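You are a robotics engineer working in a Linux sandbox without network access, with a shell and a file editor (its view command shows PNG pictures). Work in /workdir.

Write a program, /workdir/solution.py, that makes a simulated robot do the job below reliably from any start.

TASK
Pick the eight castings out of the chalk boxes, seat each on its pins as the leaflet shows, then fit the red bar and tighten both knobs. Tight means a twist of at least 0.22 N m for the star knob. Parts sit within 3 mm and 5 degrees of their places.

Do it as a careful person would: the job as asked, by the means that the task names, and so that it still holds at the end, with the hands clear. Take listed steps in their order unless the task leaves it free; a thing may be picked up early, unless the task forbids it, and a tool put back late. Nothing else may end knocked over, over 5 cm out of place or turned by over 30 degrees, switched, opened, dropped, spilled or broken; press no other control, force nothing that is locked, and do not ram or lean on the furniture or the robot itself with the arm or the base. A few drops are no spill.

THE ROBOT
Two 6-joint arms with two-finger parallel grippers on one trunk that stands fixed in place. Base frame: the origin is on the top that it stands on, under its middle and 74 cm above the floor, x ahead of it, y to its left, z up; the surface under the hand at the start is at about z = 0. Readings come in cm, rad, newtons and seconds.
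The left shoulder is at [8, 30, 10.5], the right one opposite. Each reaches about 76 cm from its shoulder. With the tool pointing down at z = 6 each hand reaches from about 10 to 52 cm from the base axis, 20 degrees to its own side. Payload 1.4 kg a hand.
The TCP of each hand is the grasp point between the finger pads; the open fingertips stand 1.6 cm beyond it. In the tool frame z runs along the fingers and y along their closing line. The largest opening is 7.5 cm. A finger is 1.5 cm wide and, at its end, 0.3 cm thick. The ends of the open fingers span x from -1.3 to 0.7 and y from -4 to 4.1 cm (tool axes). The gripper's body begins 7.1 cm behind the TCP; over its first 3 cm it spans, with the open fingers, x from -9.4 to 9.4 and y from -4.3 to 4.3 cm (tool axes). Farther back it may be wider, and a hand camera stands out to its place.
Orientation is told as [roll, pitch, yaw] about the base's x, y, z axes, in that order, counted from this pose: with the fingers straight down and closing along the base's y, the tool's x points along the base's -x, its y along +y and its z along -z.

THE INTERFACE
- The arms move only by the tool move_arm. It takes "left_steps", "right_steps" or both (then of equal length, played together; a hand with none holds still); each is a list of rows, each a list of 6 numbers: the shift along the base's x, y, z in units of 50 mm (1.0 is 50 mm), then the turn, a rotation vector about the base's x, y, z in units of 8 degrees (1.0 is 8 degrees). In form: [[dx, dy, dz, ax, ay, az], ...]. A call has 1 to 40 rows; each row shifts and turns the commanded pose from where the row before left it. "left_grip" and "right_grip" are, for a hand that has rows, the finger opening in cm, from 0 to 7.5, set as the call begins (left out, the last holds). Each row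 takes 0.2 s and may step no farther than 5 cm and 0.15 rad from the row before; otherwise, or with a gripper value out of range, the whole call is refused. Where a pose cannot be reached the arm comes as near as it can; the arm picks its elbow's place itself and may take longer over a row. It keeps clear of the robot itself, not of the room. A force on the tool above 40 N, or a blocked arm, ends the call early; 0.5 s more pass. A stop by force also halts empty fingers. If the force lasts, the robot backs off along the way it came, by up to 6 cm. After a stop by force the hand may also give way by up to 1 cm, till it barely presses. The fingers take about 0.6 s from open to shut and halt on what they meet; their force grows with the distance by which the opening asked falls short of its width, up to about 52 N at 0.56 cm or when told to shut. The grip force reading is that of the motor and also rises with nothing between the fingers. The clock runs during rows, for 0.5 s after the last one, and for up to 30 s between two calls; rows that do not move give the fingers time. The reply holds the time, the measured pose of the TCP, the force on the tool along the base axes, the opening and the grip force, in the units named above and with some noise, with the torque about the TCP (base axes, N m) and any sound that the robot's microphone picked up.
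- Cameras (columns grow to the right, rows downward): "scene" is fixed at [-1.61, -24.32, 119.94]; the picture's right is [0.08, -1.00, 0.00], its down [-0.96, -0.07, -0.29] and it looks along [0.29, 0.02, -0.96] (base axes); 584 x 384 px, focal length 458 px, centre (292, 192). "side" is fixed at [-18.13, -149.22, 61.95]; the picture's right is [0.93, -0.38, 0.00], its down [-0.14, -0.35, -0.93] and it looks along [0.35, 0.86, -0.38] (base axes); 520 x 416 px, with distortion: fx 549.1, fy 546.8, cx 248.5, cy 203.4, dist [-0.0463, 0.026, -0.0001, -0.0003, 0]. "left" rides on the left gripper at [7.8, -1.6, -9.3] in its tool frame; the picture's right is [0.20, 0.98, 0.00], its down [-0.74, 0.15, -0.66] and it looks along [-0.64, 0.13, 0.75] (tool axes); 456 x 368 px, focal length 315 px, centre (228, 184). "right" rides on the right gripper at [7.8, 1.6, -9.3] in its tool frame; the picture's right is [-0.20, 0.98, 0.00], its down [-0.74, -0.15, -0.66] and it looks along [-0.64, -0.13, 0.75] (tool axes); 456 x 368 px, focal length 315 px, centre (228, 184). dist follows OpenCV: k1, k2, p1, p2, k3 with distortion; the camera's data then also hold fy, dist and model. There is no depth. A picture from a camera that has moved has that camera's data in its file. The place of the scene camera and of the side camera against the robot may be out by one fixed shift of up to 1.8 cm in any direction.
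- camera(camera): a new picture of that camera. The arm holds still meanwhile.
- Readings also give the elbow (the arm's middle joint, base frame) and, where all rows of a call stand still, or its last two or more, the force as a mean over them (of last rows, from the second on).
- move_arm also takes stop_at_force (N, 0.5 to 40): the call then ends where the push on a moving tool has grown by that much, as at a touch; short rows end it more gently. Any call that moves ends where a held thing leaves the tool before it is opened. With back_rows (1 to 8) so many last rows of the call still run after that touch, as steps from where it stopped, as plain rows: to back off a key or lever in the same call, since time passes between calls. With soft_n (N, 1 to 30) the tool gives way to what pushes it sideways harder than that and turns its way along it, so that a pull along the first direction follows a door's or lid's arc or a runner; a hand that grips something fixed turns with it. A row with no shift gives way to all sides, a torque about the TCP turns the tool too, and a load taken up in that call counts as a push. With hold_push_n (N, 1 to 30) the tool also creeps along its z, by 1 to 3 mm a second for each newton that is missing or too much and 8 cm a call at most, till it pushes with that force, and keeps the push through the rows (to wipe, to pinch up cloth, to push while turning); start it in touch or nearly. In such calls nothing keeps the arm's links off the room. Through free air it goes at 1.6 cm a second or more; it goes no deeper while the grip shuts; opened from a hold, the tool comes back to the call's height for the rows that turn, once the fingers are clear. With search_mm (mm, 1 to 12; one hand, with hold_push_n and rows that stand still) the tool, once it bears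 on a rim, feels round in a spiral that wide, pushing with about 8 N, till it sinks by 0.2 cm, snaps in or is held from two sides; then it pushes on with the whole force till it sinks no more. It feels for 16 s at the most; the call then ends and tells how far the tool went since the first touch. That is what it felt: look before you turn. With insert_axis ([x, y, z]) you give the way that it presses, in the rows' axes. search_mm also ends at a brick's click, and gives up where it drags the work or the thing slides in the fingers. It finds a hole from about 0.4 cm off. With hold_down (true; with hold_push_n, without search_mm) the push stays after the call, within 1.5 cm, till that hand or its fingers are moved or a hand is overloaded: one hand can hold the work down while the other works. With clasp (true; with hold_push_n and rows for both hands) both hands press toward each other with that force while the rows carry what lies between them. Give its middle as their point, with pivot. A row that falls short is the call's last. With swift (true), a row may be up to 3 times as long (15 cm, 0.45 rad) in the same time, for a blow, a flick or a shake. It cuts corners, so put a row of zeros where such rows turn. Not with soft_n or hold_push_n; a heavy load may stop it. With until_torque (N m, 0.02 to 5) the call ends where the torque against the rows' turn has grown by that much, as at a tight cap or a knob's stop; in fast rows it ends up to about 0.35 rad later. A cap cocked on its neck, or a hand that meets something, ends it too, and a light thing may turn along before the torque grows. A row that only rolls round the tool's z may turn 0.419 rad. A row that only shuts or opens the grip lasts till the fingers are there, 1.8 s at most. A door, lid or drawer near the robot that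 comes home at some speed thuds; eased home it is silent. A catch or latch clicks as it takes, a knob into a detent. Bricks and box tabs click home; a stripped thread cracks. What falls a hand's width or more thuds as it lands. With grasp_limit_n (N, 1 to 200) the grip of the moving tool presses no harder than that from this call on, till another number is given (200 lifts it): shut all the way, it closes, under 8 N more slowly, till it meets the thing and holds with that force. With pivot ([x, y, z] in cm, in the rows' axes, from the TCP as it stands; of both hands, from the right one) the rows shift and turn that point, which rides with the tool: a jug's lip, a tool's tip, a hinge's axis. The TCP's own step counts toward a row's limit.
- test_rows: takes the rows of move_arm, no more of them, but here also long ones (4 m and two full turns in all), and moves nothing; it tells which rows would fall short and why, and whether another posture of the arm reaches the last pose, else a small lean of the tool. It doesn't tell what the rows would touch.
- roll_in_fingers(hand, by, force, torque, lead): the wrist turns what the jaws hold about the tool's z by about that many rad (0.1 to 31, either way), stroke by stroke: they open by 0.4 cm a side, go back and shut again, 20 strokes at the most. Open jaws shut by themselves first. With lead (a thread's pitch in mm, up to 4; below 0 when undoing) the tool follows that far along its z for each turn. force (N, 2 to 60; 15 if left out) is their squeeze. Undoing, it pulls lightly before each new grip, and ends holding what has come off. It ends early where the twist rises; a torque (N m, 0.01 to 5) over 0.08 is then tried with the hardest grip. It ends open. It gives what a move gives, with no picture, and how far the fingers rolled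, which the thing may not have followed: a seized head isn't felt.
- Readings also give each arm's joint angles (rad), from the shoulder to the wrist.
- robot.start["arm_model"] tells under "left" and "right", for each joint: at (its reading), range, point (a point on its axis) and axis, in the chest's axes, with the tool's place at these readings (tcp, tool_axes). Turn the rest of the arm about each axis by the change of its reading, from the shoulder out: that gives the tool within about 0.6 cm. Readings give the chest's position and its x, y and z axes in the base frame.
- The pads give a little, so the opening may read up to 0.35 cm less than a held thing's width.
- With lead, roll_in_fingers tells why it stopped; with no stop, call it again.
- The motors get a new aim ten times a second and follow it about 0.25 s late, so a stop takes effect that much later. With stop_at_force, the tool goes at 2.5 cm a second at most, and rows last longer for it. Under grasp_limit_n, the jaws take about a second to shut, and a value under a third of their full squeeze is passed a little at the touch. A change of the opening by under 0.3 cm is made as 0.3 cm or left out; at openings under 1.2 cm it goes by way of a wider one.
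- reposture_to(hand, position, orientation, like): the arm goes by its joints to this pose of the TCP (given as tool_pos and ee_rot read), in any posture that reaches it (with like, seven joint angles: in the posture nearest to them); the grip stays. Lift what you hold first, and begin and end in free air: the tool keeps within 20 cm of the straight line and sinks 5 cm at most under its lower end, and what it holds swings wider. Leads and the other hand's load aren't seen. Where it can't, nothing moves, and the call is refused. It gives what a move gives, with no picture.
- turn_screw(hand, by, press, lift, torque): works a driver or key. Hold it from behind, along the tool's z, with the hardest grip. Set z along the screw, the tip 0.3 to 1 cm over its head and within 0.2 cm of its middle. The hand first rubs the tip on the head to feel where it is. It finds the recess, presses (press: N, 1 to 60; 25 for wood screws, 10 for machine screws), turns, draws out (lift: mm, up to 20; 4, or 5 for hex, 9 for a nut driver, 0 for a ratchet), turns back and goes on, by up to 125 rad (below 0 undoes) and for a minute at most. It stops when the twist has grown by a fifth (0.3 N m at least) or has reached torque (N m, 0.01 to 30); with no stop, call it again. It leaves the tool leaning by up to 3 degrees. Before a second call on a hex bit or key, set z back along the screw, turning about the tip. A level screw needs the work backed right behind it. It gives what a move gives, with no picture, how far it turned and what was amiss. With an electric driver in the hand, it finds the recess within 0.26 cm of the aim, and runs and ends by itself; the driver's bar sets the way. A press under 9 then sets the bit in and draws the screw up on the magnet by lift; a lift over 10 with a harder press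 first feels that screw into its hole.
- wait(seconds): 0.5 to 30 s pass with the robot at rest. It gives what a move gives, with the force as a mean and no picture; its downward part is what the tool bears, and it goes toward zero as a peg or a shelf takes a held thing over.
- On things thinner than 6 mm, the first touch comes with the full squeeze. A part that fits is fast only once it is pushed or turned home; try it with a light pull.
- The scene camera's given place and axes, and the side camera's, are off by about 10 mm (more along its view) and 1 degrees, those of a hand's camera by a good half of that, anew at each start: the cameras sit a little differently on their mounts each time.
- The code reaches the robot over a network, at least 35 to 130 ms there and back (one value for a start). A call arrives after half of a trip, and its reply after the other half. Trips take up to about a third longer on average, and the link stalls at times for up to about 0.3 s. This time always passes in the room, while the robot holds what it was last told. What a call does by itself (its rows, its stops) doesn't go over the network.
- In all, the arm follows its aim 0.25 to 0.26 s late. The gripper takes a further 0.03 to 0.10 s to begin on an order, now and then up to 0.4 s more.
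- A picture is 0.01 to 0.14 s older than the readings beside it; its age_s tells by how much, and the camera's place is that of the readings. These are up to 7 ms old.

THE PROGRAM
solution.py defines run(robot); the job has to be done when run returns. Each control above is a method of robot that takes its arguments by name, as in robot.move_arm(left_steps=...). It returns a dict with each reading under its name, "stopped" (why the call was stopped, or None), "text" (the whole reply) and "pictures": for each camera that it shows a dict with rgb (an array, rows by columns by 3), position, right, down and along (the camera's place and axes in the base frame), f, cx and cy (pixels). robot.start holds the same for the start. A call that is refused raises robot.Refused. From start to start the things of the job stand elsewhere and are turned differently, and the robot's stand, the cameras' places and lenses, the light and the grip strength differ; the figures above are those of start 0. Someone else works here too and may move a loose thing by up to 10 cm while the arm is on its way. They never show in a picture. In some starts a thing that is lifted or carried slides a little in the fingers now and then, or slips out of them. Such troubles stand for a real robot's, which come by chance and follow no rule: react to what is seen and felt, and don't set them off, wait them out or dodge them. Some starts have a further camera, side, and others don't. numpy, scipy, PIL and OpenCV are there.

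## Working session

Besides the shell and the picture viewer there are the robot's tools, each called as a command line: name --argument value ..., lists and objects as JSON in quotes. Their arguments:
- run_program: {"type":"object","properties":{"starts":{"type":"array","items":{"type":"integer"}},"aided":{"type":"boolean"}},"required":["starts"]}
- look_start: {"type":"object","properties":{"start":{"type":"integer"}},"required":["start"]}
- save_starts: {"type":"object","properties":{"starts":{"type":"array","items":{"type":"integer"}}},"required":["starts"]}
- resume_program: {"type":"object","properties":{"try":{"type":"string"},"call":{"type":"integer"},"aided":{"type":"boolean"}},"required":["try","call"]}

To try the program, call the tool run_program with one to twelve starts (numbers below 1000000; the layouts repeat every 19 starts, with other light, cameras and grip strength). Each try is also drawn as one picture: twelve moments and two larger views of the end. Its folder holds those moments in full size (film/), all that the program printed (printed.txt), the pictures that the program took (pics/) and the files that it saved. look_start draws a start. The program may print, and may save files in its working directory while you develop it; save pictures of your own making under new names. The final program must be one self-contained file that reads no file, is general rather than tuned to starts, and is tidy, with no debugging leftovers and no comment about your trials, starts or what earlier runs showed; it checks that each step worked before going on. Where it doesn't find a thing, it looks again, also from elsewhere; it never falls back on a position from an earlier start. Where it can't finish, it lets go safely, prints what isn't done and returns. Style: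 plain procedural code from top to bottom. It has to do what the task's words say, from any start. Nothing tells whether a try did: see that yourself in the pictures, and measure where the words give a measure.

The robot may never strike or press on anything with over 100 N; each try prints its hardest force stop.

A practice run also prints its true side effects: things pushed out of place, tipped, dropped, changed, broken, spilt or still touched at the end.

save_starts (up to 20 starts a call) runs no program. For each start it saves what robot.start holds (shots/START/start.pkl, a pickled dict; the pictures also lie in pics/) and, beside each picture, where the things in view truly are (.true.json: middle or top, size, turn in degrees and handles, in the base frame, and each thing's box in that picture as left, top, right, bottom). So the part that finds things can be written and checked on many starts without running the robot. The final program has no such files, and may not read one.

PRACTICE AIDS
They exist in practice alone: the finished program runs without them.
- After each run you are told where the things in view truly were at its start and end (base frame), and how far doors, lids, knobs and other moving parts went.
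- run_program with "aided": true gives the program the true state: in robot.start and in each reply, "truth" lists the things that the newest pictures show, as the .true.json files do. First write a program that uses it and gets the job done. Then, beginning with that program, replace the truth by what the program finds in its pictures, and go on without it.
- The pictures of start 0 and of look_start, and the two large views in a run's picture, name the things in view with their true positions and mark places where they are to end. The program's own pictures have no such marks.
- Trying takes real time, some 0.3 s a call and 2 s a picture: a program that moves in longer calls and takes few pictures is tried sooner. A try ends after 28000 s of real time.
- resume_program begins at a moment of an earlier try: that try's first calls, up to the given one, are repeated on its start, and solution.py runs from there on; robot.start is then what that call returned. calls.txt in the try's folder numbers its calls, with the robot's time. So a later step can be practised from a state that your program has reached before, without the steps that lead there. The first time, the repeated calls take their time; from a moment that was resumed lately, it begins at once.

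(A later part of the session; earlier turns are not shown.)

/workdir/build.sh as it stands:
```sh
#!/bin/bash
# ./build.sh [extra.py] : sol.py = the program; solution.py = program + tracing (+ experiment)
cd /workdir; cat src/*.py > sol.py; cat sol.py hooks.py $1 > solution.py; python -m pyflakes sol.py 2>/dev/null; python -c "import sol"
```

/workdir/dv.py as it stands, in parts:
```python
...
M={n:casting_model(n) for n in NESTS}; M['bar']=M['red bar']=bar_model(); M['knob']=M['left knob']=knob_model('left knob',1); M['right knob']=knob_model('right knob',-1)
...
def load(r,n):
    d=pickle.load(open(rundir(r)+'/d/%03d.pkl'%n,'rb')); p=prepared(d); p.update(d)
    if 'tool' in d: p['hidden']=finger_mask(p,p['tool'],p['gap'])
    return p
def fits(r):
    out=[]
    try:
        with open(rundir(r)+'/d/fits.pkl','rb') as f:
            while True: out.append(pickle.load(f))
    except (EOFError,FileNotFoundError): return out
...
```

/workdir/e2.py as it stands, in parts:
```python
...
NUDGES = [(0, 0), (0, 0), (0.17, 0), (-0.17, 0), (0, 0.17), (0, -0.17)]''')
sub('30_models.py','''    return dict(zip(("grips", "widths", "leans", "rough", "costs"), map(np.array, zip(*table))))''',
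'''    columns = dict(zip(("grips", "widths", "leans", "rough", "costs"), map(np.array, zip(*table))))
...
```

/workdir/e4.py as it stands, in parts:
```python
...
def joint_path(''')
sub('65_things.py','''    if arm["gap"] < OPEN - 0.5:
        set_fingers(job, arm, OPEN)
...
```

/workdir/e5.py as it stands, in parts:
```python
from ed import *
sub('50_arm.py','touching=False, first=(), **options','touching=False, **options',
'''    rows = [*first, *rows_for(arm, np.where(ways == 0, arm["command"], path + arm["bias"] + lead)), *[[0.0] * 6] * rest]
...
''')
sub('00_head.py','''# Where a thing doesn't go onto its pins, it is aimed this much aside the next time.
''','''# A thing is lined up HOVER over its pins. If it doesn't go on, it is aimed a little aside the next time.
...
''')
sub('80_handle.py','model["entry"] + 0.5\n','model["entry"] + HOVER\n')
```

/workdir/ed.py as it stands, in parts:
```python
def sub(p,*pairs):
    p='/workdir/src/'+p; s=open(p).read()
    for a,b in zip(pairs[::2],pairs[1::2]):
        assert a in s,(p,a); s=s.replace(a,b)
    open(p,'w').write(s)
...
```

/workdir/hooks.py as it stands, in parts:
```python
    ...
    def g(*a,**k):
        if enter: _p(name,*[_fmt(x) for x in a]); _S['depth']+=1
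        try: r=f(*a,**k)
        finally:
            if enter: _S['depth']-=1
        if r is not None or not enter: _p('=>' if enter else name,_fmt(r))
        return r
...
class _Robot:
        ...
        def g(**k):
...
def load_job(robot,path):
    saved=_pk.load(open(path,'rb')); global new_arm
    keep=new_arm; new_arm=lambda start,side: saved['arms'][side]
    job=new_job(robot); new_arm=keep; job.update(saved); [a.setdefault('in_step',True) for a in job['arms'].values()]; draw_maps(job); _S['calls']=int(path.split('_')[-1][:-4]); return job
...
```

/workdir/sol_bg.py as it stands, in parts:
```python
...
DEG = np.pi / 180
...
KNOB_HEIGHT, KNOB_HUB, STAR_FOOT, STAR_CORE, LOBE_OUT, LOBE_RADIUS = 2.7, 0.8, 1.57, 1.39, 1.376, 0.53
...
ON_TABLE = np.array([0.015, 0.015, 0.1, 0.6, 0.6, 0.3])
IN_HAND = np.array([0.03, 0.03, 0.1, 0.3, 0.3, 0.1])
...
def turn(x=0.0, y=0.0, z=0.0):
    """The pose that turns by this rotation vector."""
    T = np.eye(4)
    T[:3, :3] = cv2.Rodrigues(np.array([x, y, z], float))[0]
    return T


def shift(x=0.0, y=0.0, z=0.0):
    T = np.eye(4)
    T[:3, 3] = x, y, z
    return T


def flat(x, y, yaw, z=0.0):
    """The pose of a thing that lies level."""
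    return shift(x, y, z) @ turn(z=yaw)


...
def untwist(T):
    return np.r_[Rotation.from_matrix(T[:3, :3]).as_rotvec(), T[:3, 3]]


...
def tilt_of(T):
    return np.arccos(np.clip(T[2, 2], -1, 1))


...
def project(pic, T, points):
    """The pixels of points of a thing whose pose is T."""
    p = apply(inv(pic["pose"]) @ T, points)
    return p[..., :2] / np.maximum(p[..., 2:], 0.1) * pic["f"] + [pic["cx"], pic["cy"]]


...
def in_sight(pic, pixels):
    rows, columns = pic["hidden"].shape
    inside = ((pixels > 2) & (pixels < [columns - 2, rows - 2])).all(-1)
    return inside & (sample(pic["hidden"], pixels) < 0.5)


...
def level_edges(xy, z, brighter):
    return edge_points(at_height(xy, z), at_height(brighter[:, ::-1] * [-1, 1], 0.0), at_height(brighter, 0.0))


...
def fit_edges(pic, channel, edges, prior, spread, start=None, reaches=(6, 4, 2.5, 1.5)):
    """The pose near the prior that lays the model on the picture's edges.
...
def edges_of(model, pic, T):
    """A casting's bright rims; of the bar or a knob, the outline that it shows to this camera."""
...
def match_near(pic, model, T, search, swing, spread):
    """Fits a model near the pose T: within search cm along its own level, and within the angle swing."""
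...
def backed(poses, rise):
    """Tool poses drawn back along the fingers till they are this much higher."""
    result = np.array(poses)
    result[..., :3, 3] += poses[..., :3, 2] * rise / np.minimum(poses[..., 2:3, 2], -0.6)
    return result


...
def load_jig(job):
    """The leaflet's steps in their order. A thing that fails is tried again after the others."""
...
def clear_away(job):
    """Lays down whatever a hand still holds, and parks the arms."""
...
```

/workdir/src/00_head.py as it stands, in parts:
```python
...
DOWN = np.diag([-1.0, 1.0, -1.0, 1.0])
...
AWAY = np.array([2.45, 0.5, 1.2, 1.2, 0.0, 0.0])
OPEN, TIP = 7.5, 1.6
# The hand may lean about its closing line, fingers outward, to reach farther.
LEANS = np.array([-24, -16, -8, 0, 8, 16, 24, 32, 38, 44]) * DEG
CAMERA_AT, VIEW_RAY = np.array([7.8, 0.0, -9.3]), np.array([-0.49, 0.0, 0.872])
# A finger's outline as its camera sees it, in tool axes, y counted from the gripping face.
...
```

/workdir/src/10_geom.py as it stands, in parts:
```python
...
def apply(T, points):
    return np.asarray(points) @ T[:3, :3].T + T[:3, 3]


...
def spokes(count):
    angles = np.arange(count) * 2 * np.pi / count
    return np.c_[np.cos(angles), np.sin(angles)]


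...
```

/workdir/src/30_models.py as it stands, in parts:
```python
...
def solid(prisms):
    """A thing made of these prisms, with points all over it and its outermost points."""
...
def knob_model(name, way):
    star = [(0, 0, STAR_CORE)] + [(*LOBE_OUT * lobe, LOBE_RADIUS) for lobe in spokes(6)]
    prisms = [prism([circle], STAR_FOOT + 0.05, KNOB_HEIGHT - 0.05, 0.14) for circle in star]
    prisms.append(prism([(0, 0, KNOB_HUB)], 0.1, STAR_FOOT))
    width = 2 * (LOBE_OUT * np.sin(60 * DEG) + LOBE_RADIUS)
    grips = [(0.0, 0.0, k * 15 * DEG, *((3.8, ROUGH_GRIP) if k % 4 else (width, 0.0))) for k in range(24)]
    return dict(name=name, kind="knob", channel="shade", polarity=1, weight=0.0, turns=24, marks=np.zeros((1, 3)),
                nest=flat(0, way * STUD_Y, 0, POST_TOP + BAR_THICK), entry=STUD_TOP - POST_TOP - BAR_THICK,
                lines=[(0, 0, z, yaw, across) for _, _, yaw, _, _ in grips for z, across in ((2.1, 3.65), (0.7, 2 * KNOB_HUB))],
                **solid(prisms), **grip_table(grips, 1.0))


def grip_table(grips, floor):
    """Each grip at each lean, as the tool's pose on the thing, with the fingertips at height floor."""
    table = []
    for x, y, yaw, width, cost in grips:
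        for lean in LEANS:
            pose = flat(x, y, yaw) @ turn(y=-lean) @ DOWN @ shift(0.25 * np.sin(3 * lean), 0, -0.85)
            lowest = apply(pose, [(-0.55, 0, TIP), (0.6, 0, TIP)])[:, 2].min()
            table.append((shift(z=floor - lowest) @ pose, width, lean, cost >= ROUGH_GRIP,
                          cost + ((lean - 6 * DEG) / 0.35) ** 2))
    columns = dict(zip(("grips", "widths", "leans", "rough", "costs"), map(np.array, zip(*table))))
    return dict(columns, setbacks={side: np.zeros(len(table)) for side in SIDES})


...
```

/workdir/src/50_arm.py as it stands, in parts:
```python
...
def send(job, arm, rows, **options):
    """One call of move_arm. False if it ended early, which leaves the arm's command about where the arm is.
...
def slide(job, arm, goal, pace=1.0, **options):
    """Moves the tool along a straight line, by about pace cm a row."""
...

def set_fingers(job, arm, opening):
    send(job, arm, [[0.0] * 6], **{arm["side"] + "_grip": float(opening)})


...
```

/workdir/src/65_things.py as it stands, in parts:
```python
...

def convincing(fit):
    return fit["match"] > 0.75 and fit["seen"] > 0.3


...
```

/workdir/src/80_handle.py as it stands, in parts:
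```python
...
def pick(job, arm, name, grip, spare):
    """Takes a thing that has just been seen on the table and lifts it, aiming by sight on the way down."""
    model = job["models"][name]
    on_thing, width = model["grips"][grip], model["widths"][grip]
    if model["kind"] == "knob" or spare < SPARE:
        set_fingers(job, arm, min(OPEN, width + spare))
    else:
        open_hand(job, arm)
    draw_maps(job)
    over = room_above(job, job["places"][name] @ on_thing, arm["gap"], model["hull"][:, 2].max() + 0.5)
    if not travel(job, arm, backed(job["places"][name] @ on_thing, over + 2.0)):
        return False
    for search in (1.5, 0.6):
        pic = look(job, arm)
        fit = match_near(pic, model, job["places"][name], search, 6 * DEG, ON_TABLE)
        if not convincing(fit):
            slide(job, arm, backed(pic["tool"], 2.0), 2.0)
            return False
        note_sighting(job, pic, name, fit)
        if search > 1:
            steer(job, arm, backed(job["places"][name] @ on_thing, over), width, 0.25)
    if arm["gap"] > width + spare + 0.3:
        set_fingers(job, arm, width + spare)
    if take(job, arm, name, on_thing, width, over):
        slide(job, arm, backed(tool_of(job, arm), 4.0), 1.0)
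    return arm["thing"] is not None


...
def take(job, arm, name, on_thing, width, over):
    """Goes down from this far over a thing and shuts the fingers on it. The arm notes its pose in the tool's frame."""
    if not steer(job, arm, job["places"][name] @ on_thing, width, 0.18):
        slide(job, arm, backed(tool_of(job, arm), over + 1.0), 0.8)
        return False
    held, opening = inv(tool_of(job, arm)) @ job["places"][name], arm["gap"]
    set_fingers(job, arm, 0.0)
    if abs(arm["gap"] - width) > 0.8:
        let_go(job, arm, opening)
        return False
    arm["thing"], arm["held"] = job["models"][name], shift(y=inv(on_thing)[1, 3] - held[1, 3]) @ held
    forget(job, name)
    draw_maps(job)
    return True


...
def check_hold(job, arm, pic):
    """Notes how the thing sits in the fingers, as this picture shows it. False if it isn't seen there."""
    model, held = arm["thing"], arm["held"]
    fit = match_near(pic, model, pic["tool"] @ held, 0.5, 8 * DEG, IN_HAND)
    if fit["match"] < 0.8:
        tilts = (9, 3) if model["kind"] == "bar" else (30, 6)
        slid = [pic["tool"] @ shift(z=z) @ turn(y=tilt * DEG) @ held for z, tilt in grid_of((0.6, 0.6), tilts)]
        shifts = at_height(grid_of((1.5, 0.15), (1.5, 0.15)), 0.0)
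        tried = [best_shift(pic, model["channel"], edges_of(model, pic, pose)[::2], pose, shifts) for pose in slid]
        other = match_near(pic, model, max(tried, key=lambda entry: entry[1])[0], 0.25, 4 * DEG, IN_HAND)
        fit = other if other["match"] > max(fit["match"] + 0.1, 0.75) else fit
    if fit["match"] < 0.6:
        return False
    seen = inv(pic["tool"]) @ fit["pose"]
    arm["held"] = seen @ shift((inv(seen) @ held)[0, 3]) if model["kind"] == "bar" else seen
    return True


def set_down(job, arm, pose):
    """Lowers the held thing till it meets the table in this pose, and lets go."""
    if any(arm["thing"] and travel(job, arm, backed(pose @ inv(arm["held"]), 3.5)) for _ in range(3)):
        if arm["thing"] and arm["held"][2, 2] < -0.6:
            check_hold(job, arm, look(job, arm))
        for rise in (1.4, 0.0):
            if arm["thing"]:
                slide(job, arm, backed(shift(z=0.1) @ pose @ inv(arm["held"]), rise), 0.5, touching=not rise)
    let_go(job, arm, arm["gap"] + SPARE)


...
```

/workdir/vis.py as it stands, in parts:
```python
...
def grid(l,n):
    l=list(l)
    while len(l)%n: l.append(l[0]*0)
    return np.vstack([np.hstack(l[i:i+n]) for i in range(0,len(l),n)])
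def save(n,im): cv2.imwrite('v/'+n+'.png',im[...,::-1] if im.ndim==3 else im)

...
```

```bash
cd /workdir; cat > t_kc.py <<'E'
from dv import *
import re
rows=[]
for d in sorted(glob.glob('runs/015_start*')):
    r='15_'+d.split('start')[1]; L=open(d+'/log.txt').read().split('\n'); ctx={}; cur=None
    for i,l in enumerate(L):
        m=re.search(r'look #(\d+)',l)
        if m:
            nxt=' '.join(L[i+1:i+5]).split('look #')[0].split('drive')[0]
            prev=' '.join(L[max(0,i-3):i])
            ctx[int(m[1])]='rec' if 'recognise' in nxt else 'hold' if 'hold' in nxt else 'off' if 'TRUE' in nxt else 'pick'
    F=[x for x in fits(r) if 'knob' in x[1]]; seen=set()
    for n in sorted({x[0] for x in F}):
        f=[x for x in F if x[0]==n]; c=ctx.get(n,'?'); x=max(f,key=lambda x:x[4]) if c=='rec' else f[0]
        p=load(r,n); T=p['pose']@x[2]; m=dict(M[x[1]])
        args={'rec':(0.8,30*DEG,ON_TABLE),'pick':(0.6,6*DEG,ON_TABLE),'hold':(0.5,8*DEG,IN_HAND),'off':(.25,np.pi/6,ON_TABLE)}[c]
        rgb=p['colour']; lg=lambda a:cv2.GaussianBlur(np.log(a+30),(0,0),0.7)
        p['val']=lg(rgb.max(2)); p['v2']=lg(rgb.mean(2)+norm(cv2.blur(rgb,(3,3))-cv2.blur(rgb,(3,3)).mean(2,keepdims=True),axis=2))
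        p['v3']=lg(2*rgb.max(2)-rgb.min(2))
        out=[]
        for ch in ('shade','val','v2','v3'):
            m['channel']=ch; g=match_near(p,m,T,*args); out.append((g['match'],g['pose']))
        rows.append((r,n,c,[o[0] for o in out],[untwist(inv(out[0][1])@o[1]) for o in out]))
pickle.dump(rows,open('kc.pkl','wb'))
for c in ('rec','pick','hold','off'):
    A=np.array([x[3] for x in rows if x[2]==c]); D=np.array([x[4] for x in rows if x[2]==c])
    good=A.max(1)>.65
    print(c,len(A),good.sum(),'mean',A[good].mean(0),'p10',np.percentile(A[good],10,axis=0),'min',A[good].min(0),'shift',np.median(norm(D[good][:,:,3:],axis=2),axis=0))
for x in rows:
    if min(x[3])<.8: print(x[0],x[1],x[2],np.array(x[3]))
E
timeout 550 python t_kc.py | head -70
```

```text
rec 66 46 mean [0.93 0.92 0.92 0.92] p10 [0.81 0.83 0.84 0.83] min [0.66 0.66 0.62 0.65] shift [0.   0.01 0.02 0.03]
pick 84 81 mean [0.93 0.92 0.92 0.91] p10 [0.87 0.82 0.77 0.78] min [0.71 0.72 0.7  0.7 ] shift [0.   0.01 0.01 0.02]
hold 84 83 mean [0.93 0.93 0.93 0.93] p10 [0.86 0.88 0.88 0.84] min [0.65 0.68 0.67 0.65] shift [0.   0.01 0.01 0.02]
off 23 23 mean [0.95 0.98 0.98 0.99] p10 [0.92 0.96 0.96 0.97] min [0.89 0.95 0.94 0.96] shift [0.   0.02 0.03 0.06]
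15_209 101 pick [0.89 0.81 0.78 0.71]
15_209 102 pick [0.79 0.72 0.7  0.7 ]
15_209 103 hold [0.78 0.73 0.73 0.77]
15_210 123 pick [0.92 0.89 0.86 0.78]
15_211 91 pick [0.9  0.79 0.76 0.75]
15_211 92 hold [0.63 0.6  0.6  0.58]
15_211 94 pick [0.5  0.5  0.52 0.52]
15_211 95 rec [0.31 0.36 0.39 0.42]
15_211 96 rec [0.73 0.73 0.73 0.74]
15_211 119 hold [0.92 0.9  0.89 0.78]
15_212 117 rec [0.66 0.66 0.62 0.65]
15_214 90 rec [0.4  0.43 0.41 0.42]
15_214 99 rec [0.37 0.28 0.31 0.48]
15_214 114 hold [0.65 0.75 0.78 0.81]
15_214 115 rec [0.3  0.29 0.3  0.3 ]
15_214 125 rec [0.44 0.49 0.5  0.39]
15_214 132 pick [0.23 0.19 0.22 0.24]
15_218 94 pick [0.85 0.84 0.73 0.74]
15_218 95 pick [0.54 0.54 0.54 0.43]
15_218 98 pick [0.86 0.78 0.75 0.75]
15_218 99 pick [0.8  0.82 0.74 0.71]
15_218 100 rec [0.   0.   0.   0.01]
15_218 108 rec [0.43 0.42 0.47 0.5 ]
15_218 127 rec [0.5  0.48 0.47 0.46]
15_218 128 rec [0.56 0.53 0.54 0.56]
15_218 138 rec [0.5  0.52 0.49 0.5 ]
15_218 164 rec [0.56 0.51 0.53 0.51]
15_218 168 rec [0.4  0.37 0.35 0.4 ]
15_218 175 rec [0.51 0.22 0.34 0.33]
15_218 186 rec [0.4  0.46 0.45 0.49]
15_218 206 rec [0.46 0.46 0.49 0.49]
15_218 210 rec [0.32 0.31 0.33 0.32]
15_218 214 rec [0.46 0.47 0.47 0.47]
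15_218 217 rec [0.46 0.42 0.43 0.4 ]
15_221 120 hold [0.83 0.9  0.86 0.71]
15_224 95 pick [0.76 0.78 0.77 0.8 ]
15_224 96 pick [0.71 0.74 0.75 0.8 ]
15_224 97 rec [0.77 0.8  0.8  0.83]
15_224 99 pick [0.78 0.75 0.74 0.79]
15_224 101 hold [0.86 0.68 0.67 0.83]
15_224 141 hold [0.82 0.76 0.74 0.65]
15_224 146 rec [0.35 0.36 0.41 0.37]
15_225 110 rec [0.7  0.68 0.68 0.71]
15_225 112 pick [0.72 0.72 0.71 0.72]
15_226 120 pick [0.9  0.86 0.83 0.75]
15_226 122 hold [0.81 0.86 0.89 0.7 ]
15_226 123 rec [0.38 0.36 0.36 0.44]
```

```bash
cd /workdir; cat > t_kz.py <<'E'
from dv import *
ims=[]
for a in sys.argv[1:]:
    r,n=a.split(':'); n=int(n); p=load(r,n); f=[x for x in fits(r) if x[0]==n and 'knob' in x[1]]; x=max(f,key=lambda x:x[4]); m=M[x[1]]
    g=match_near(p,m,p['pose']@x[3],0.3,6*DEG,ON_TABLE); T=g['pose']; e=edges_of(m,p,T)
    g=fit_edges(p,'shade',e,T,ON_TABLE*.01,T,(1.5,)); uv=project(p,T,e[:,0]); c=np.clip(uv.mean(0).astype(int)-55,0,[346,258]); z=4
    im=np.clip(cv2.resize(p['rgb'][c[1]:c[1]+110,c[0]:c[0]+110],None,fx=z,fy=z,interpolation=cv2.INTER_CUBIC)*1.7,0,255).astype(np.uint8)
    for u,ok,s in zip(uv,g['good'],in_sight(p,uv)): cv2.circle(im,tuple(((u-c)*z).astype(int).tolist()),1,(0,255,0) if ok else (255,0,0) if s else (0,0,255),-1)
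    cv2.putText(im,a+' %.2f'%g['match'],(5,20),0,.6,(255,255,0),2); ims.append(im)
save('a',grid(ims,3))
E
python t_kz.py 15_225:110 15_225:112 15_224:96 15_211:93 15_209:102 15_218:95
```

```text
(no output)
```

View /workdir/v/a.png

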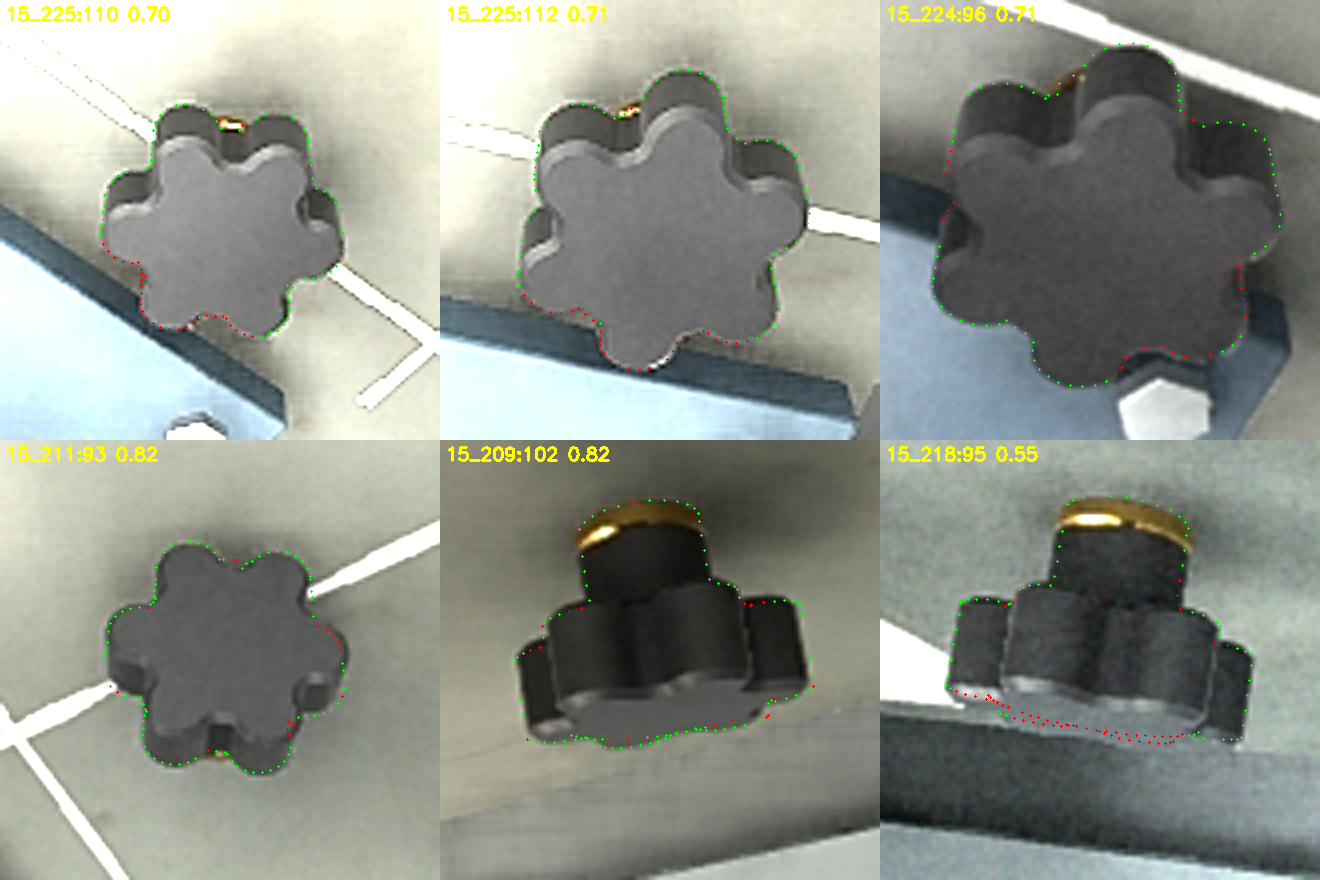

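```bash
cd /workdir; cat src/10_geom.py | sed -n 1,60p | grep -n "^def " ; cat > t_kc.py <<'E'
from dv import *
import re,sol
old=sol.edges_of
def make(z,inset):
    m=M['knob']; star=m['prisms'][:7]; xy=np.concatenate([p[0] for p in star]); nr=np.concatenate([p[1] for p in star])
    circles=np.array([(0, 0, STAR_CORE)] + [(*LOBE_OUT * lobe, LOBE_RADIUS) for lobe in spokes(6)])
    outer=(cdist(xy,circles[:,:2])>circles[:,2]-0.01).all(1); xy,nr=xy[outer],nr[outer]
    def new(model,pic,T):
        e=old(model,pic,T)
        if model['kind']!='knob': return e
        eye=apply(inv(T),pic['pose'][:3,3]); d=eye[:2]-xy
        facing=((d*nr).sum(1)>0.35*norm(d,axis=1))&(eye[2]>KNOB_HEIGHT+0.5)
        return np.concatenate([e,level_edges(xy[facing]-inset*nr[facing],z,-nr[facing])])
    return new
V=[old,make(2.65,0),make(2.55,0),make(2.6,0.0)]
rows=[]
for d in sorted(glob.glob('runs/015_start*')):
    r='15_'+d.split('start')[1]; L=open(d+'/log.txt').read().split('\n'); ctx={}; cur=None
    for i,l in enumerate(L):
        m=re.search(r'look #(\d+)',l)
        if m:
            nxt=' '.join(L[i+1:i+5]).split('look #')[0].split('drive')[0]
            ctx[int(m[1])]='rec' if 'recognise' in nxt else 'hold' if 'hold' in nxt else 'off' if 'TRUE' in nxt else 'pick'
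    F=[x for x in fits(r) if 'knob' in x[1]]; seen=set()
    for n in sorted({x[0] for x in F}):
        f=[x for x in F if x[0]==n]; c=ctx.get(n,'?'); x=max(f,key=lambda x:x[4]) if c=='rec' else f[0]
        p=load(r,n); T=p['pose']@x[2]; m=dict(M[x[1]])
        args={'rec':(0.8,30*DEG,ON_TABLE),'pick':(0.6,6*DEG,ON_TABLE),'hold':(0.5,8*DEG,IN_HAND),'off':(.25,np.pi/6,ON_TABLE)}[c]
        out=[]
        for v in V:
            sol.edges_of=v; g=match_near(p,m,T,*args); out.append((g['match'],g['pose']))
        rows.append((r,n,c,[o[0] for o in out],[untwist(inv(out[0][1])@o[1]) for o in out]))
pickle.dump(rows,open('kc.pkl','wb'))
for c in ('rec','pick','hold','off'):
    A=np.array([x[3] for x in rows if x[2]==c]); D=np.array([x[4] for x in rows if x[2]==c])
    good=A.max(1)>.65
    print(c,len(A),good.sum(),'mean',A[good].mean(0),'p10',np.percentile(A[good],10,axis=0),'min',A[good].min(0),'shift',np.median(norm(D[good][:,:,3:],axis=2),axis=0))
for x in rows:
    if min(x[3])<.8 and max(x[3])>.5: print(x[0],x[1],x[2],np.array(x[3]),x[4][-1][3:])
E
timeout 570 python t_kc.py | head -60
```

```text
4:def turn(x=0.0, y=0.0, z=0.0):
11:def shift(x=0.0, y=0.0, z=0.0):
17:def flat(x, y, yaw, z=0.0):
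22:def twist(v):
27:def untwist(T):
31:def yaw_of(T):
35:def tilt_of(T):
39:def levelled(T, z=None):
43:def apply(T, points):
47:def apply_each(poses, points):
51:def at_height(xy, z):
56:def spokes(count):
rec 66 46 mean [0.93 0.89 0.88 0.89] p10 [0.81 0.77 0.77 0.78] min [0.66 0.55 0.35 0.6 ] shift [0.   0.01 0.04 0.02]
pick 84 81 mean [0.93 0.91 0.9  0.91] p10 [0.87 0.86 0.81 0.85] min [0.71 0.74 0.73 0.72] shift [0.   0.01 0.02 0.01]
hold 84 84 mean [0.93 0.92 0.91 0.91] p10 [0.85 0.85 0.81 0.85] min [0.63 0.66 0.6  0.66] shift [0.   0.02 0.06 0.03]
off 23 23 mean [0.95 0.92 0.92 0.92] p10 [0.92 0.89 0.89 0.89] min [0.89 0.83 0.82 0.82] shift [0.   0.01 0.01 0.01]
15_209 88 rec [0.97 0.79 0.79 0.8 ] [-0.01 -0.01 -0.03]
15_209 102 pick [0.79 0.78 0.76 0.81] [-0.01  0.    0.  ]
15_209 103 hold [0.78 0.76 0.78 0.8 ] [-0.   -0.02 -0.  ]
15_210 124 hold [0.89 0.82 0.76 0.81] [-0.04  0.07  0.05]
15_211 91 pick [0.9  0.88 0.77 0.83] [ 0.   -0.01  0.01]
15_211 92 hold [0.63 0.66 0.6  0.68] [-0.07  0.13  0.05]
15_211 93 rec [0.83 0.66 0.63 0.64] [-0.01  0.    0.02]
15_211 96 rec [0.73 0.59 0.57 0.6 ] [ 0.02 -0.02 -0.02]
15_211 119 hold [0.92 0.86 0.78 0.85] [-0.05 -0.    0.03]
15_212 117 rec [0.66 0.55 0.46 0.6 ] [ 0.   -0.04 -0.05]
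15_213 94 rec [0.88 0.76 0.79 0.77] [-0.01 -0.01 -0.01]
15_214 114 hold [0.65 0.68 0.64 0.67] [-0.    0.01 -0.  ]
15_218 95 pick [0.54 0.59 0.58 0.58] [-0.18  0.07  0.08]
15_218 99 pick [0.8  0.84 0.78 0.78] [ 0. -0.  0.]
15_218 128 rec [0.56 0.39 0.43 0.43] [ 0.02 -0.04 -0.05]
15_218 138 rec [0.5  0.44 0.4  0.41] [-0.08  0.05  0.04]
15_218 164 rec [0.56 0.44 0.39 0.45] [0.14 0.47 0.04]
15_218 175 rec [0.51 0.38 0.47 0.47] [ 0.03 -0.07 -0.06]
15_218 214 rec [0.46 0.5  0.35 0.52] [-0.27  0.21 -0.17]
15_221 116 rec [0.94 0.91 0.35 0.92] [ 0.  0. -0.]
15_224 95 pick [0.76 0.78 0.79 0.76] [-0.  0. -0.]
15_224 96 pick [0.71 0.74 0.74 0.75] [ 0.   -0.01 -0.01]
15_224 97 rec [0.77 0.79 0.79 0.79] [ 0.   -0.01 -0.01]
15_224 99 pick [0.78 0.83 0.83 0.82] [ 0.02 -0.01 -0.01]
15_224 101 hold [0.86 0.81 0.7  0.83] [-0.01  0.02  0.01]
15_224 141 hold [0.82 0.67 0.67 0.66] [-0. -0. -0.]
15_225 110 rec [0.7  0.74 0.76 0.75] [ 0.01 -0.01 -0.03]
15_225 112 pick [0.72 0.74 0.73 0.72] [-0. -0.  0.]
15_226 120 pick [0.9  0.84 0.77 0.85] [-0.01  0.01  0.01]
15_226 122 hold [0.81 0.77 0.61 0.77] [-0.17 -0.17  0.13]
```

```bash
cd /workdir; python - <<'E'
import glob,re
for d in sorted(glob.glob('runs/01[2345]_start*')):
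    L=open(d+'/log.txt').read().split('\n')
    for i,l in enumerate(L):
        if ' hold ' in l and 'match' in L[i-1] and 'match' in L[i-2]:
            a=re.search(r'match (.*?) (\d\.\d\d) seen',L[i-2]); b=re.search(r'match (.*?) (\d\.\d\d) seen',L[i-1])
            print(d[5:],l.split()[0],a[1][:12],a[2],b[2],re.sub(r'\s+',' ',l.split('hold')[1])[:105])
E
```

```text
012_start19 272 near hub car 0.72 0.73  True [ 0.32 -0.31 0.4 ] [-0.09 -0.01 0.11] TRUE [26.7, -35.6, 6.3] y89 t1
012_start19 467 right knob 0.42 0.77  True [1.46 2.52 0.1 ] [-0.15 0.03 0.86] TRUE [32.0, -9.2, 6.0] y-104 t0 [25.5, -48.5, 4.5] y44 t1
012_start21 305 left knob 0.68 0.61  True [-0.94 -2.45 -1.29] [-0.16 -0.09 0.02] TRUE [18.6, 1.5, 5.3] y45 t1 [52.9, -56.5, 1.4] y111 t0
012_start25 209 wishbone 0.62 0.95  True [ 0.6 -0.89 0.45] [-1.01 0.03 0.29] TRUE [19.8, -41.9, 3.8] y-16 t1
012_start27 186 near caliper 0.75 0.75  True [ 0.58 -0.84 0.42] [ 0.07 -0.02 -0.06] TRUE [26.3, -4.2, 7.7] y89 t1
012_start27 188 near caliper 0.78 0.80  True [ 0.35 0.08 -0.25] [ 0.01 0. -0.02] TRUE [26.2, -4.3, 6.6] y90 t0
012_start27 191 near caliper 0.78 0.79  True [-0.04 -0.09 0.03] [-0. -0.01 -0. ] TRUE [26.3, -4.2, 6.3] y90 t1
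012_start28 342 left knob 0.55 0.71  False [0. 0. 0.] [0. 0. 0.] TRUE [25.5, 48.6, 5.0] y-163 t1 [29.1, -9.4, 1.4] y-42 t0
012_start31 135 near caliper 0.24 0.75  False [ 0. -0. -0.] [ 0. -0. -0.] TRUE [23.8, 37.3, 7.1] y93 t21
012_start31 137 near caliper 0.19 0.70  False [ 0. -0. -0.] [ 0. -0. -0.] TRUE [20.4, 50.5, 5.0] y77 t22
013_start101 41 far steering 0.72 0.71  True [ 0.13 0.47 -2.7 ] [-0.57 0.19 0.1 ] TRUE [16.6, -51.0, 4.3] y74 t2
013_start101 142 drop link 0.70 0.73  True [-0.54 -1.3 -3.97] [-0.26 -0.05 -0.05] TRUE [14.1, -50.5, 4.8] y105 t1
013_start101 434 wishbone 0.52 0.97  True [ 0.18 -0.76 0.37] [-1.09 0.01 0.32] TRUE [31.5, -36.1, 4.0] y-16 t1
013_start101 568 near steerin 0.44 0.81  True [ 0.79 2.08 -0.21] [-0.44 0.07 0.42] TRUE [21.2, -13.4, 5.5] y90 t5
013_start101 576 near steerin 0.39 0.94  True [-0.14 7.22 -0.3 ] [-0.12 -0. -0.14] TRUE [21.1, -13.6, 6.1] y90 t8
013_start101 585 near steerin 0.30 0.83  True [-0.02 11.96 -0.38] [ 0.18 -0.08 -0.64] TRUE [21.2, -13.4, 6.1] y89 t11
013_start101 593 near steerin 0.71 0.72  True [1.44 0.55 1.41] [-0.1 -0.05 0.11] TRUE [21.5, -13.3, 5.9] y90 t1
013_start101 601 near steerin 0.71 0.84  True [-0.18 -0.33 -0.54] [-1.28 0.2 1.42] TRUE [21.6, -13.2, 5.9] y90 t2
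013_start101 603 near steerin 0.45 0.70  False [-0. -0. -0.] [ 0. -0. 0.] TRUE [17.0, 19.2, 4.6] y158 t6
013_start103 56 far steering 0.47 0.58  False [-0. -0. 0.] [0. 0. 0.] TRUE [40.4, -41.3, 5.8] y-115 t4
013_start103 248 near caliper 0.74 0.74  True [-0.08 -0. -0.68] [ 0.03 -0.02 0.04] TRUE [26.3, -4.1, 7.0] y91 t2
013_start103 259 near caliper 0.80 0.73  True [ 0.02 -0.13 -0.02] [ 0. 0. -0.] TRUE [26.1, -4.0, 6.5] y90 t0
013_start103 263 near caliper 0.79 0.74  True [-0.06 0.3 -0.06] [ 0. 0. -0.] TRUE [26.2, -4.0, 6.5] y90 t1
013_start103 301 wishbone 0.48 0.60  False [-0. -0. -0.] [0. 0. 0.] TRUE [13.2, -51.0, 4.2] y-73 t4
013_start103 338 wishbone 0.65 0.55  True [3.1 1.94 4.93] [ 0.11 -0.22 0.01] TRUE [13.5, 6.0, 5.5] y162 t12
013_start103 634 left knob 0.75 0.60  True [-3.11 -0.83 -2.91] [ 0.32 -0.05 -0.31] TRUE [35.4, 13.0, 4.9] y138 t3 [41.6, -36.3, 1.4] y104 t0
013_start105 281 wishbone 0.59 0.61  False [ 0. 0. -0.] [ 0. -0. 0.] TRUE [24.5, -0.7, 5.5] y133 t13
013_start44 198 wishbone 0.20 0.88  True [ 0.43 -2.81 0.08] [-1.21 0.02 0.29] TRUE [20.2, -47.8, 3.8] y-45 t2
013_start46 192 near caliper 0.79 0.78  True [ 0.68 -0.47 -0.27] [-0.03 -0.01 -0.05] TRUE [26.2, -3.9, 7.2] y90 t1
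013_start46 194 near caliper 0.77 0.77  True [-0.03 -0.01 0.01] [ 0.01 -0.01 -0.01] TRUE [26.5, -4.3, 6.4] y90 t0
013_start46 216 wishbone 0.44 0.84  True [-0.61 -0.29 -1.18] [-0.09 -0.1 0.59] TRUE [12.6, -54.6, 4.1] y-74 t1
014_start100 316 near hub car 0.69 0.94  True [-0.48 -0.01 -2.55] [ 0.02 -0.02 0.41] TRUE [21.7, 9.1, 7.0] y92 t1
014_start100 394 left knob 0.70 1.00  True [ -0.31 -17.48 2.17] [ 0.22 -0.06 0.69] TRUE [27.1, 35.6, 7.7] y-167 t14 [38.0, -19.4, 1.4] y-25 t0
014_start102 162 far steering 0.73 0.95  True [ 0.18 -10.44 0.49] [ 0.18 0.03 -0.08] TRUE [37.3, 16.0, 6.1] y-90 t9
014_start102 211 far hub carr 0.57 0.97  True [-0.44 13. 3.94] [ 0.1 -0.05 0.61] TRUE [12.8, -5.6, 4.9] y-17 t4
014_start104 263 far caliper  0.75 0.73  True [-0.87 -0.98 -0.98] [-0.2 0.01 -0.06] TRUE [38.0, 14.2, 7.8] y-91 t1
014_start106 98 far hub carr 0.75 0.67  True [ 0.56 -2.01 -8.41] [ 0.36 -0.26 0.09] TRUE [41.0, 41.7, 4.9] y20 t6
014_start106 147 drop link 0.77 0.93  True [-0.49 -0.29 0.91] [ 0.02 -0.07 -0.07] TRUE [16.8, 51.1, 4.3] y74 t1
014_start106 489 near steerin 0.73 0.98  True [-1.12 -6.99 -0.38] [ 0.13 0.01 -0.12] TRUE [21.4, 11.3, 5.1] y90 t8
014_start109 795 red bar 0.58 0.58  False [0. 0. 0.] [ 0. -0. 0.] TRUE [40.5, 27.4, 6.8] y137 t164
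015_start209 266 near hub car 0.66 0.55  True [-2.4 -1.48 -1.64] [-0.09 0.25 0.02] TRUE [26.6, -35.5, 7.4] y90 t1
015_start209 268 near hub car 0.78 0.77  True [2.79 0.58 1.49] [-0.06 -0.21 0.12] TRUE [26.9, -35.8, 6.2] y87 t2
015_start209 440 right knob 0.78 0.80  True [2.67 3.37 2.98] [-0.57 0.19 0.49] TRUE [32.0, -9.2, 6.0] y-43 t0 [23.4, -48.4, 5.1] y35 t0
015_start211 318 left knob 0.63 0.78  True [-0.65 16.29 -0.45] [-0.26 -0.13 0.51] TRUE [18.9, 1.3, 5.6] y44 t1 [52.9, -56.5, 1.4] y111 t0
015_start214 379 left knob 0.65 0.76  True [-0.39 -6.52 -2.98] [-0.29 -0.05 0.57] TRUE [12.5, 40.2, 1.4] y-178 t0 [16.0, -6.3, 4.6] y17 t0
015_start218 37 far steering 0.77 0.65  True [-1.88 -0.16 -5.02] [ 0.15 -0. -0.06] TRUE [37.6, 36.0, 7.4] y-84 t1
015_start224 88 drop link 0.77 0.88  True [0.01 0.17 0.06] [ 0.02 -0.01 -0.02] TRUE [37.9, -8.5, 6.1] y-90 t0
015_start224 297 red bar 0.78 0.72  True [-0.55 -0.4 0.27] [ 0.01 0.03 -0.04] TRUE [31.9, -5.3, 9.5] y90 t0
015_start224 301 red bar 0.77 0.74  True [-0. -0.28 -0.16] [ 0. 0.01 -0.03] TRUE [31.8, -5.4, 7.6] y90 t0
015_start224 305 red bar 0.76 0.73  True [-0.12 -0.08 0.03] [ 0.01 -0.01 0.01] TRUE [32.1, -5.4, 7.9] y90 t1
015_start224 316 red bar 0.79 0.80  True [ 0.08 -0.04 -0.05] [-0. 0. -0.01] TRUE [31.9, -5.1, 7.3] y90 t0
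015_start226 43 far steering 0.75 0.75  True [ 0.03 0.33 -1.36] [-0.02 0.06 0.03] TRUE [32.9, 41.0, 6.3] y-89 t1
015_start226 90 far hub carr 0.78 0.82  True [-0.03 -0.25 -0.06] [-0.01 0.01 0.02] TRUE [32.4, 33.6, 6.3] y-92 t0
015_start226 94 far hub carr 0.78 0.80  True [0.11 0.08 0.09] [ 0.01 -0.01 -0.01] TRUE [32.4, 33.6, 6.4] y-92 t0
```

```bash
cd /workdir; python - <<'E'
from ed import *
sub('65_things.py','''def convincing(fit):
    return fit["match"] > 0.75 and''','''def convincing(fit, share=0.75):
    return fit["match"] > share and''')
sub('80_handle.py','''        if not convincing(fit):
            slide(job, arm, backed(pic''','''        if not convincing(fit, 0.65):
            slide(job, arm, backed(pic''',
'max(fit["match"] + 0.1, 0.75)','max(fit["match"] + 0.1, 0.8)',
'''    set_fingers(job, arm, 0.0)
    if abs(arm["gap"] - width) > 0.8:
''','''    if job["models"][name]["kind"] == "knob":
        # Jaws that snap shut on the edge of a round thing shoot it away.
        set_fingers(job, arm, 0.0, GENTLE)
    set_fingers(job, arm, 0.0)
    if abs(arm["gap"] - width) > 0.8:
''',
'''        for rise in (1.4, 0.0):
            if arm["thing"]:
                slide(job, arm, backed(shift(z=0.1) @ pose @ inv(arm["held"]), rise), 0.5, touching=not rise)
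''','''        for rise in (1.4, 0.0):
            if arm["thing"]:
                z = -0.3 if arm["thing"]["kind"] == "knob" and tilt_of(pose) < 5 * DEG else 0.1
                slide(job, arm, backed(shift(z=z) @ pose @ inv(arm["held"]), rise), 0.5, touching=not rise)
''')
sub('50_arm.py','''def set_fingers(job, arm, opening):
    send(job, arm, [[0.0] * 6], **{arm["side"] + "_grip": float(opening)})
''','''def set_fingers(job, arm, opening, force=FIRM):
    send(job, arm, [[0.0] * 6], grasp_limit_n=force, **{arm["side"] + "_grip": float(opening)})
''')
sub('00_head.py','OPEN, TIP = 7.5, 1.6\n','OPEN, TIP = 7.5, 1.6\n# Limits of the grip force, in N.\nGENTLE, FIRM = 5.0, 200.0\n')
sub('30_models.py','''def grip_table(grips, floor):
    """Each grip at each lean, as the tool's pose on the thing, with the fingertips at height floor."""''','''def grip_table(grips, floor, beyond=0.0):
    """Each grip at each lean, as the tool's pose on the thing, with the fingertips at height floor.

    Fingers that lay level would reach so far beyond the grip's middle.
    """''',
'''            pose = flat(x, y, yaw) @ turn(y=-lean) @ DOWN @ shift(0.25 * np.sin(3 * lean), 0, -0.85)
''','''            pose = flat(x, y, yaw) @ shift(beyond * np.sin(lean)) @ turn(y=-lean) @ DOWN
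            pose = pose @ shift(0.25 * np.sin(3 * lean), 0, -0.85)
''',
'**solid(prisms), **grip_table(grips, 1.0))','**solid(prisms), **grip_table([grip for k, grip in enumerate(grips) if k % 4 != 2], 1.0, 0.55))')
E
./build.sh x4.py; cat x4.py | cut -c1-180; timeout 500 python t_plan.py 0 2 9 15 | cut -c1-200
```

```text
def experiment(robot):
    global seat
    start=int(_os.getcwd().split('start')[-1])
    if not 100<=start<200: return _run(robot)
    rng=np.random.default_rng(start); real=seat; seen=set()
    def dropping(job,arm,turned):
        m=arm['thing']; name=m['name']
        if name in seen or rng.random()>.42: seen.add(name); return real(job,arm,turned)
        seen.add(name); on_jig=rng.random()<.5; spots=free_spots(job,m); goal=None
        for k in range(3000):
            if on_jig: T=jig_of(job['belief'])@m['nest']@flat(rng.normal()*3,rng.normal()*3,turned+rng.normal()*.4); tilt=rng.uniform(0,25)*(name!='red bar'); h=rng.uniform(5.5,8)
            elif len(spots): T=spots[rng.integers(len(spots))]; tilt=rng.uniform(65,110 if k<1500 else 90)*(name!='red bar') if k<2500 else 0; h=rng.uniform(2,4)
            else: break
            a=np.pi/2*(rng.random()<.3)+np.pi*rng.integers(2)+rng.normal()*.2
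            T=T@turn(np.cos(a)*tilt*DEG,np.sin(a)*tilt*DEG); T=shift(z=h-apply(T,m['hull'])[:,2].min())@T
            G=(T@inv(arm['held']))[None]
            if (on_jig or abs(T[1,3]-job['belief'][1])<45) and leeway(job,arm['side'],G)[0]>.03 and clearance(job['wide map'],G,hand_points(OPEN))[0]>1.5 and G[0,2,2]<-.05: goal=G[
        if goal is None: return real(job,arm,turned)
        travel(job,arm,shift(z=2)@goal); slide(job,arm,goal)
        if not arm['thing']: return False
        at=thing_of(job,arm); arm['thing']=None; set_fingers(job,arm,OPEN); slide(job,arm,shift(z=1)@backed(goal,4.2),.8)
        job['places'][name]=levelled(at,0.); job['fallen'].add(name); _p('DROPPED',name,'jig' if on_jig else 'table',_fmt(at))
        return False
    seat=dropping
    _run(robot)
0 5 R16/0.6 R8/0.0>R8/0.0 L8/0.0>R8/0.0 R8/0.0 R0/0.0 R8/0.0 L0/0.2>R0/0.2 R38/1.0 R8/0.0 L16/0.0>R0/0.0 R44/2.0>R0/0.0
2 4 R0/0.2 R8/0.0!-0.012,0.205>R8/0.0 L8/0.0>R8/0.0 R8/0.0 R8/0.0 R8/0.0>R0/0.0 R0/0.6 R8/0.0 R8/0.0 L44/2.0>R0/0.0 R24/0.0>R0/0.0
9 4 L24/0.6 L8/0.0 L32/0.0 L16/0.0 L8/0.0>L8/0.0 L16/0.0>L0/0.0 L0/0.6 R-16/0.4 L8/0.0 L44/2.0>L0/0.0 L0/0.0
15 4 R16/0.2 L16/0.0 L24/0.0 R-8/0.0>R8/0.0 L8/0.0 R8/0.0 L8/0.2>L8/0.2 R-8/0.0>R8/0.0 R16/0.0 L0/0.0 R44/2.0>R0/0.0
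```

```bash
cd /workdir; cat hooks.py | cut -c1-220 | tail -32; ls runs/015_start218/d/job_* | tr '\n' ' '; cat x2.py | head -20
```

```text
    h=arm['held']; r=_ch(job,arm,pic); d=untwist(arm['held']@inv(h)); _p('hold',r,np.degrees(d[:3]),d[3:],'TRUE',_true(arm['thing'])); return r
_ip=check_off
def check_off(job,arm,name):
    r=_ip(job,arm,name); _p('TRUE',_true(job['models'][name])); return r
_lc=locate
def locate(job,model,pics,target):
    r=_lc(job,model,pics,target); _p('pics',pics[0].get('n'),'found',borne_out(model,pics,r),apply(r,(model['relief'].max(0)+model['relief'].min(0))/2),int(tilt_of(r)/DEG),'TRUE',_true(model))
    with open('d/located.pkl','ab') as o: _pk.dump(dict(name=model['name'],pics=[p.get('n') for p in pics],T=r,target=target,places=dict(job['places']),done=set(job['done']),belief=job['belief'].copy(),leaflet=job['leafl
    return r
def _checkpoint(name):
    f=globals().get(name)
    if f is None: return
    def g(job,*a,**k):
        _pk.dump({x:v for x,v in job.items() if x not in('robot','models','outlines','jig','body','close map','wide map')},open('d/job_%d.pkl'%_S['calls'],'wb'))
        _p('CHECKPOINT',name,*[_fmt(x) for x in a]); return f(job,*a,**k)
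    globals()[name]=g
for _n in ('find','pick','seat','set_down','line_up','recognise','lower','start_thread','draw_tight','check_bar_end','view_bar_end','check_off','tighten','note_setback','take','let_go','recover','set_upright','locate','p
for _n in ('load_casting','install'): _checkpoint(_n)
def resumed(robot,path):
    job=new_job.__wrapped__(robot,path) if hasattr(new_job,'__wrapped__') else None
    return job
def load_job(robot,path):
    saved=_pk.load(open(path,'rb')); global new_arm
    keep=new_arm; new_arm=lambda start,side: saved['arms'][side]
    job=new_job(robot); new_arm=keep; job.update(saved); [a.setdefault('in_step',True) for a in job['arms'].values()]; draw_maps(job); _S['calls']=int(path.split('_')[-1][:-4]); return job
_run=run
def run(robot):
    t=_tm.time()
    try: (globals().get('experiment') or _run)(_Robot(robot))
    except Exception: print(_tb.format_exc()[-700:]); _p(_tb.format_exc())
    _pk.dump(_S.get('moves'),open('d/moves.pkl','wb')); _p('END real',round(_tm.time()-t),'cpu',round(_tm.process_time()))
    _out.close()
runs/015_start218/d/job_105.pkl runs/015_start218/d/job_129.pkl runs/015_start218/d/job_173.pkl runs/015_start218/d/job_217.pkl runs/015_start218/d/job_23.pkl runs/015_start218/d/job_238.pkl runs/015_start218/d/job_282.pkl runs/015_start218/d/job_323.pkl runs/015_start218/d/job_51.pkl runs/015_start218/d/job_512.pkl runs/015_start218/d/job_626.pkl runs/015_start218/d/job_81.pkl def _truth(r,word):
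    return [(t['name'],t.get('centre'),t.get('yaw'),t.get('tilt')) for t in r.get('truth',[]) if word in t['name']]
def experiment(robot):
    s10=_os.getcwd().endswith('start10')
    job=load_job(robot,'/workdir/runs/008_start10/d/job_178.pkl' if s10 else '/workdir/runs/008_start8/d/job_165.pkl')
    arm=job['arms'][job['side']]; side=arm['side']; name='right knob' if s10 else 'left knob'; model=job['models'][name]
    arm['bias']*=0
    grip=model['grips'][(model['leans']==0)&~model['rough']][0]
    stud=jig_of(job['belief'])@model['nest']
    def where():
        pic=look(job,arm); _p('KNOB',_truth(_S['last'],'knob'),'q5 %.2f'%arm['q'][5],'tool',_fmt(inv(stud)@pic['tool']))
    def path(a0,a1,z0,z1,pace=7.5):
        n=int(abs(a1-a0)/(pace*DEG))+1
        return joints_for(job,side,stud@hinge(2,np.linspace(a0,a1,n+1)[1:])@np.array([shift(z=z) for z in np.linspace(z0,z1,n+1)[1:]])@grip)
    yaw=yaw_of(inv(stud)@tool_of(job,arm)@inv(grip)); z=model['entry']-LEAD_IN
    lo=yaw-90*DEG; hi=yaw+90*DEG
    now=lambda: yaw+wrap(yaw_of(inv(stud)@tool_of(job,arm)@inv(grip))-yaw)
    drive(job,arm,path(yaw,lo,z-.1,z-.1),touching=True); total=90*DEG; a=now()
    tight=False
    for k in range(18):
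```

```bash
cd /workdir; cat > x5.py <<'E'
def experiment(robot):
    job=load_job(robot,open('/workdir/resume.txt').read().strip())
    load_jig(job); clear_away(job); print('done',sorted(job['done']))
E
echo /workdir/runs/015_start218/d/job_323.pkl > resume.txt; ./build.sh x5.py; sed -n 320,326p runs/015_start218/calls.txt | cut -c1-140
```

```text
320 622.8 s move_arm
321 625.2 s move_arm
322 626.7 s move_arm
323 626.8 s camera
324 633.0 s move_arm
325 637.4 s move_arm
326 637.5 s camera
```

resume_program --try "015_start218" --call 323 --aided true

```text
start 218: the program ran to its end; ended at 654 s after 13 calls; force stops 0; side effects: none; picture: runs/016_start218/film.png
truly, at the start (base frame, cm): left-hand steering arm middle [33.6, -20.0, 1.0], turned -173.0 degrees; right-hand hub carrier middle [9.9, 51.3, 1.0], turned -91.0 degrees; drop link middle [47.4, 64.7, 1.0], turned -96.0 degrees; right-hand caliper bracket middle [15.0, -1.9, 1.0], turned 137.0 degrees; left-hand caliper bracket middle [37.3, 55.5, 1.0], turned -62.0 degrees; wishbone middle [44.9, -4.0, 1.0], turned 43.0 degrees; right-hand steering arm middle [14.7, 64.8, 1.0], turned 63.0 degrees; left-hand hub carrier middle [18.9, -26.9, 1.0], turned -127.0 degrees; keeper bar middle [50.4, 27.2, 1.2], turned -90.0 degrees; star knob middle [60.9, 50.9, 1.4], turned -176.0 degrees; star knob middle [29.1, -9.4, 1.4], turned -42.0 degrees; tape measure middle [68.5, -31.0, 3.3], turned -60.0 degrees
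truly, at the end (base frame, cm): left-hand steering arm middle [37.7, 35.8, 2.8], turned -90.0 degrees; right-hand hub carrier middle [37.6, 28.6, 2.8], turned -90.0 degrees; drop link middle [37.7, 21.4, 2.8], turned -90.0 degrees; right-hand caliper bracket middle [37.7, 14.2, 2.8], turned -90.0 degrees; left-hand caliper bracket middle [26.3, 35.8, 2.8], turned 90.0 degrees; wishbone middle [26.7, 28.6, 2.8], turned 90.0 degrees; right-hand steering arm middle [26.3, 21.4, 2.8], turned 90.0 degrees; left-hand hub carrier middle [26.4, 14.2, 2.8], turned 90.0 degrees; keeper bar middle [32.0, 25.1, 5.0], turned -90.0 degrees; star knob middle [60.9, 50.9, 1.4], turned -176.0 degrees; star knob middle [29.1, -9.4, 1.4], turned -42.0 degrees; pin jig leaflet middle [64.8, 23.3, 13.3], turned -89.0 degrees; calculator middle [66.5, 81.0, 1.0], turned -102.0 degrees
                         ~^^^^^^^^^^^^
  File "solution.py", line 2113, in install
    if not pick(job, arm, name, plan["grip"], plan["spare"]):
           ~~~~^^^^^^^^^^^^^^^^^^^^^^^^^^^^^^^^^^^^^^^^^^^^^
  File "solution.py", line 2186, in g
    try: r=f(*a,**k)
           ~^^^^^^^^
  File "solution.py", line 1632, in pick
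    if take(job, arm, name, on_thing, width, over):
       ~~~~^^^^^^^^^^^^^^^^^^^^^^^^^^^^^^^^^^^^^^^
  File "solution.py", line 2186, in g
    try: r=f(*a,**k)
           ~^^^^^^^^
  File "solution.py", line 1653, in take
    set_fingers(job, arm, 0.0, GENTLE)
    ~~~~~~~~~~~^^^^^^^^^^^^^^^^^^^^^^^
TypeError: set_fingers() takes 3 positional arguments but 4 were given
```

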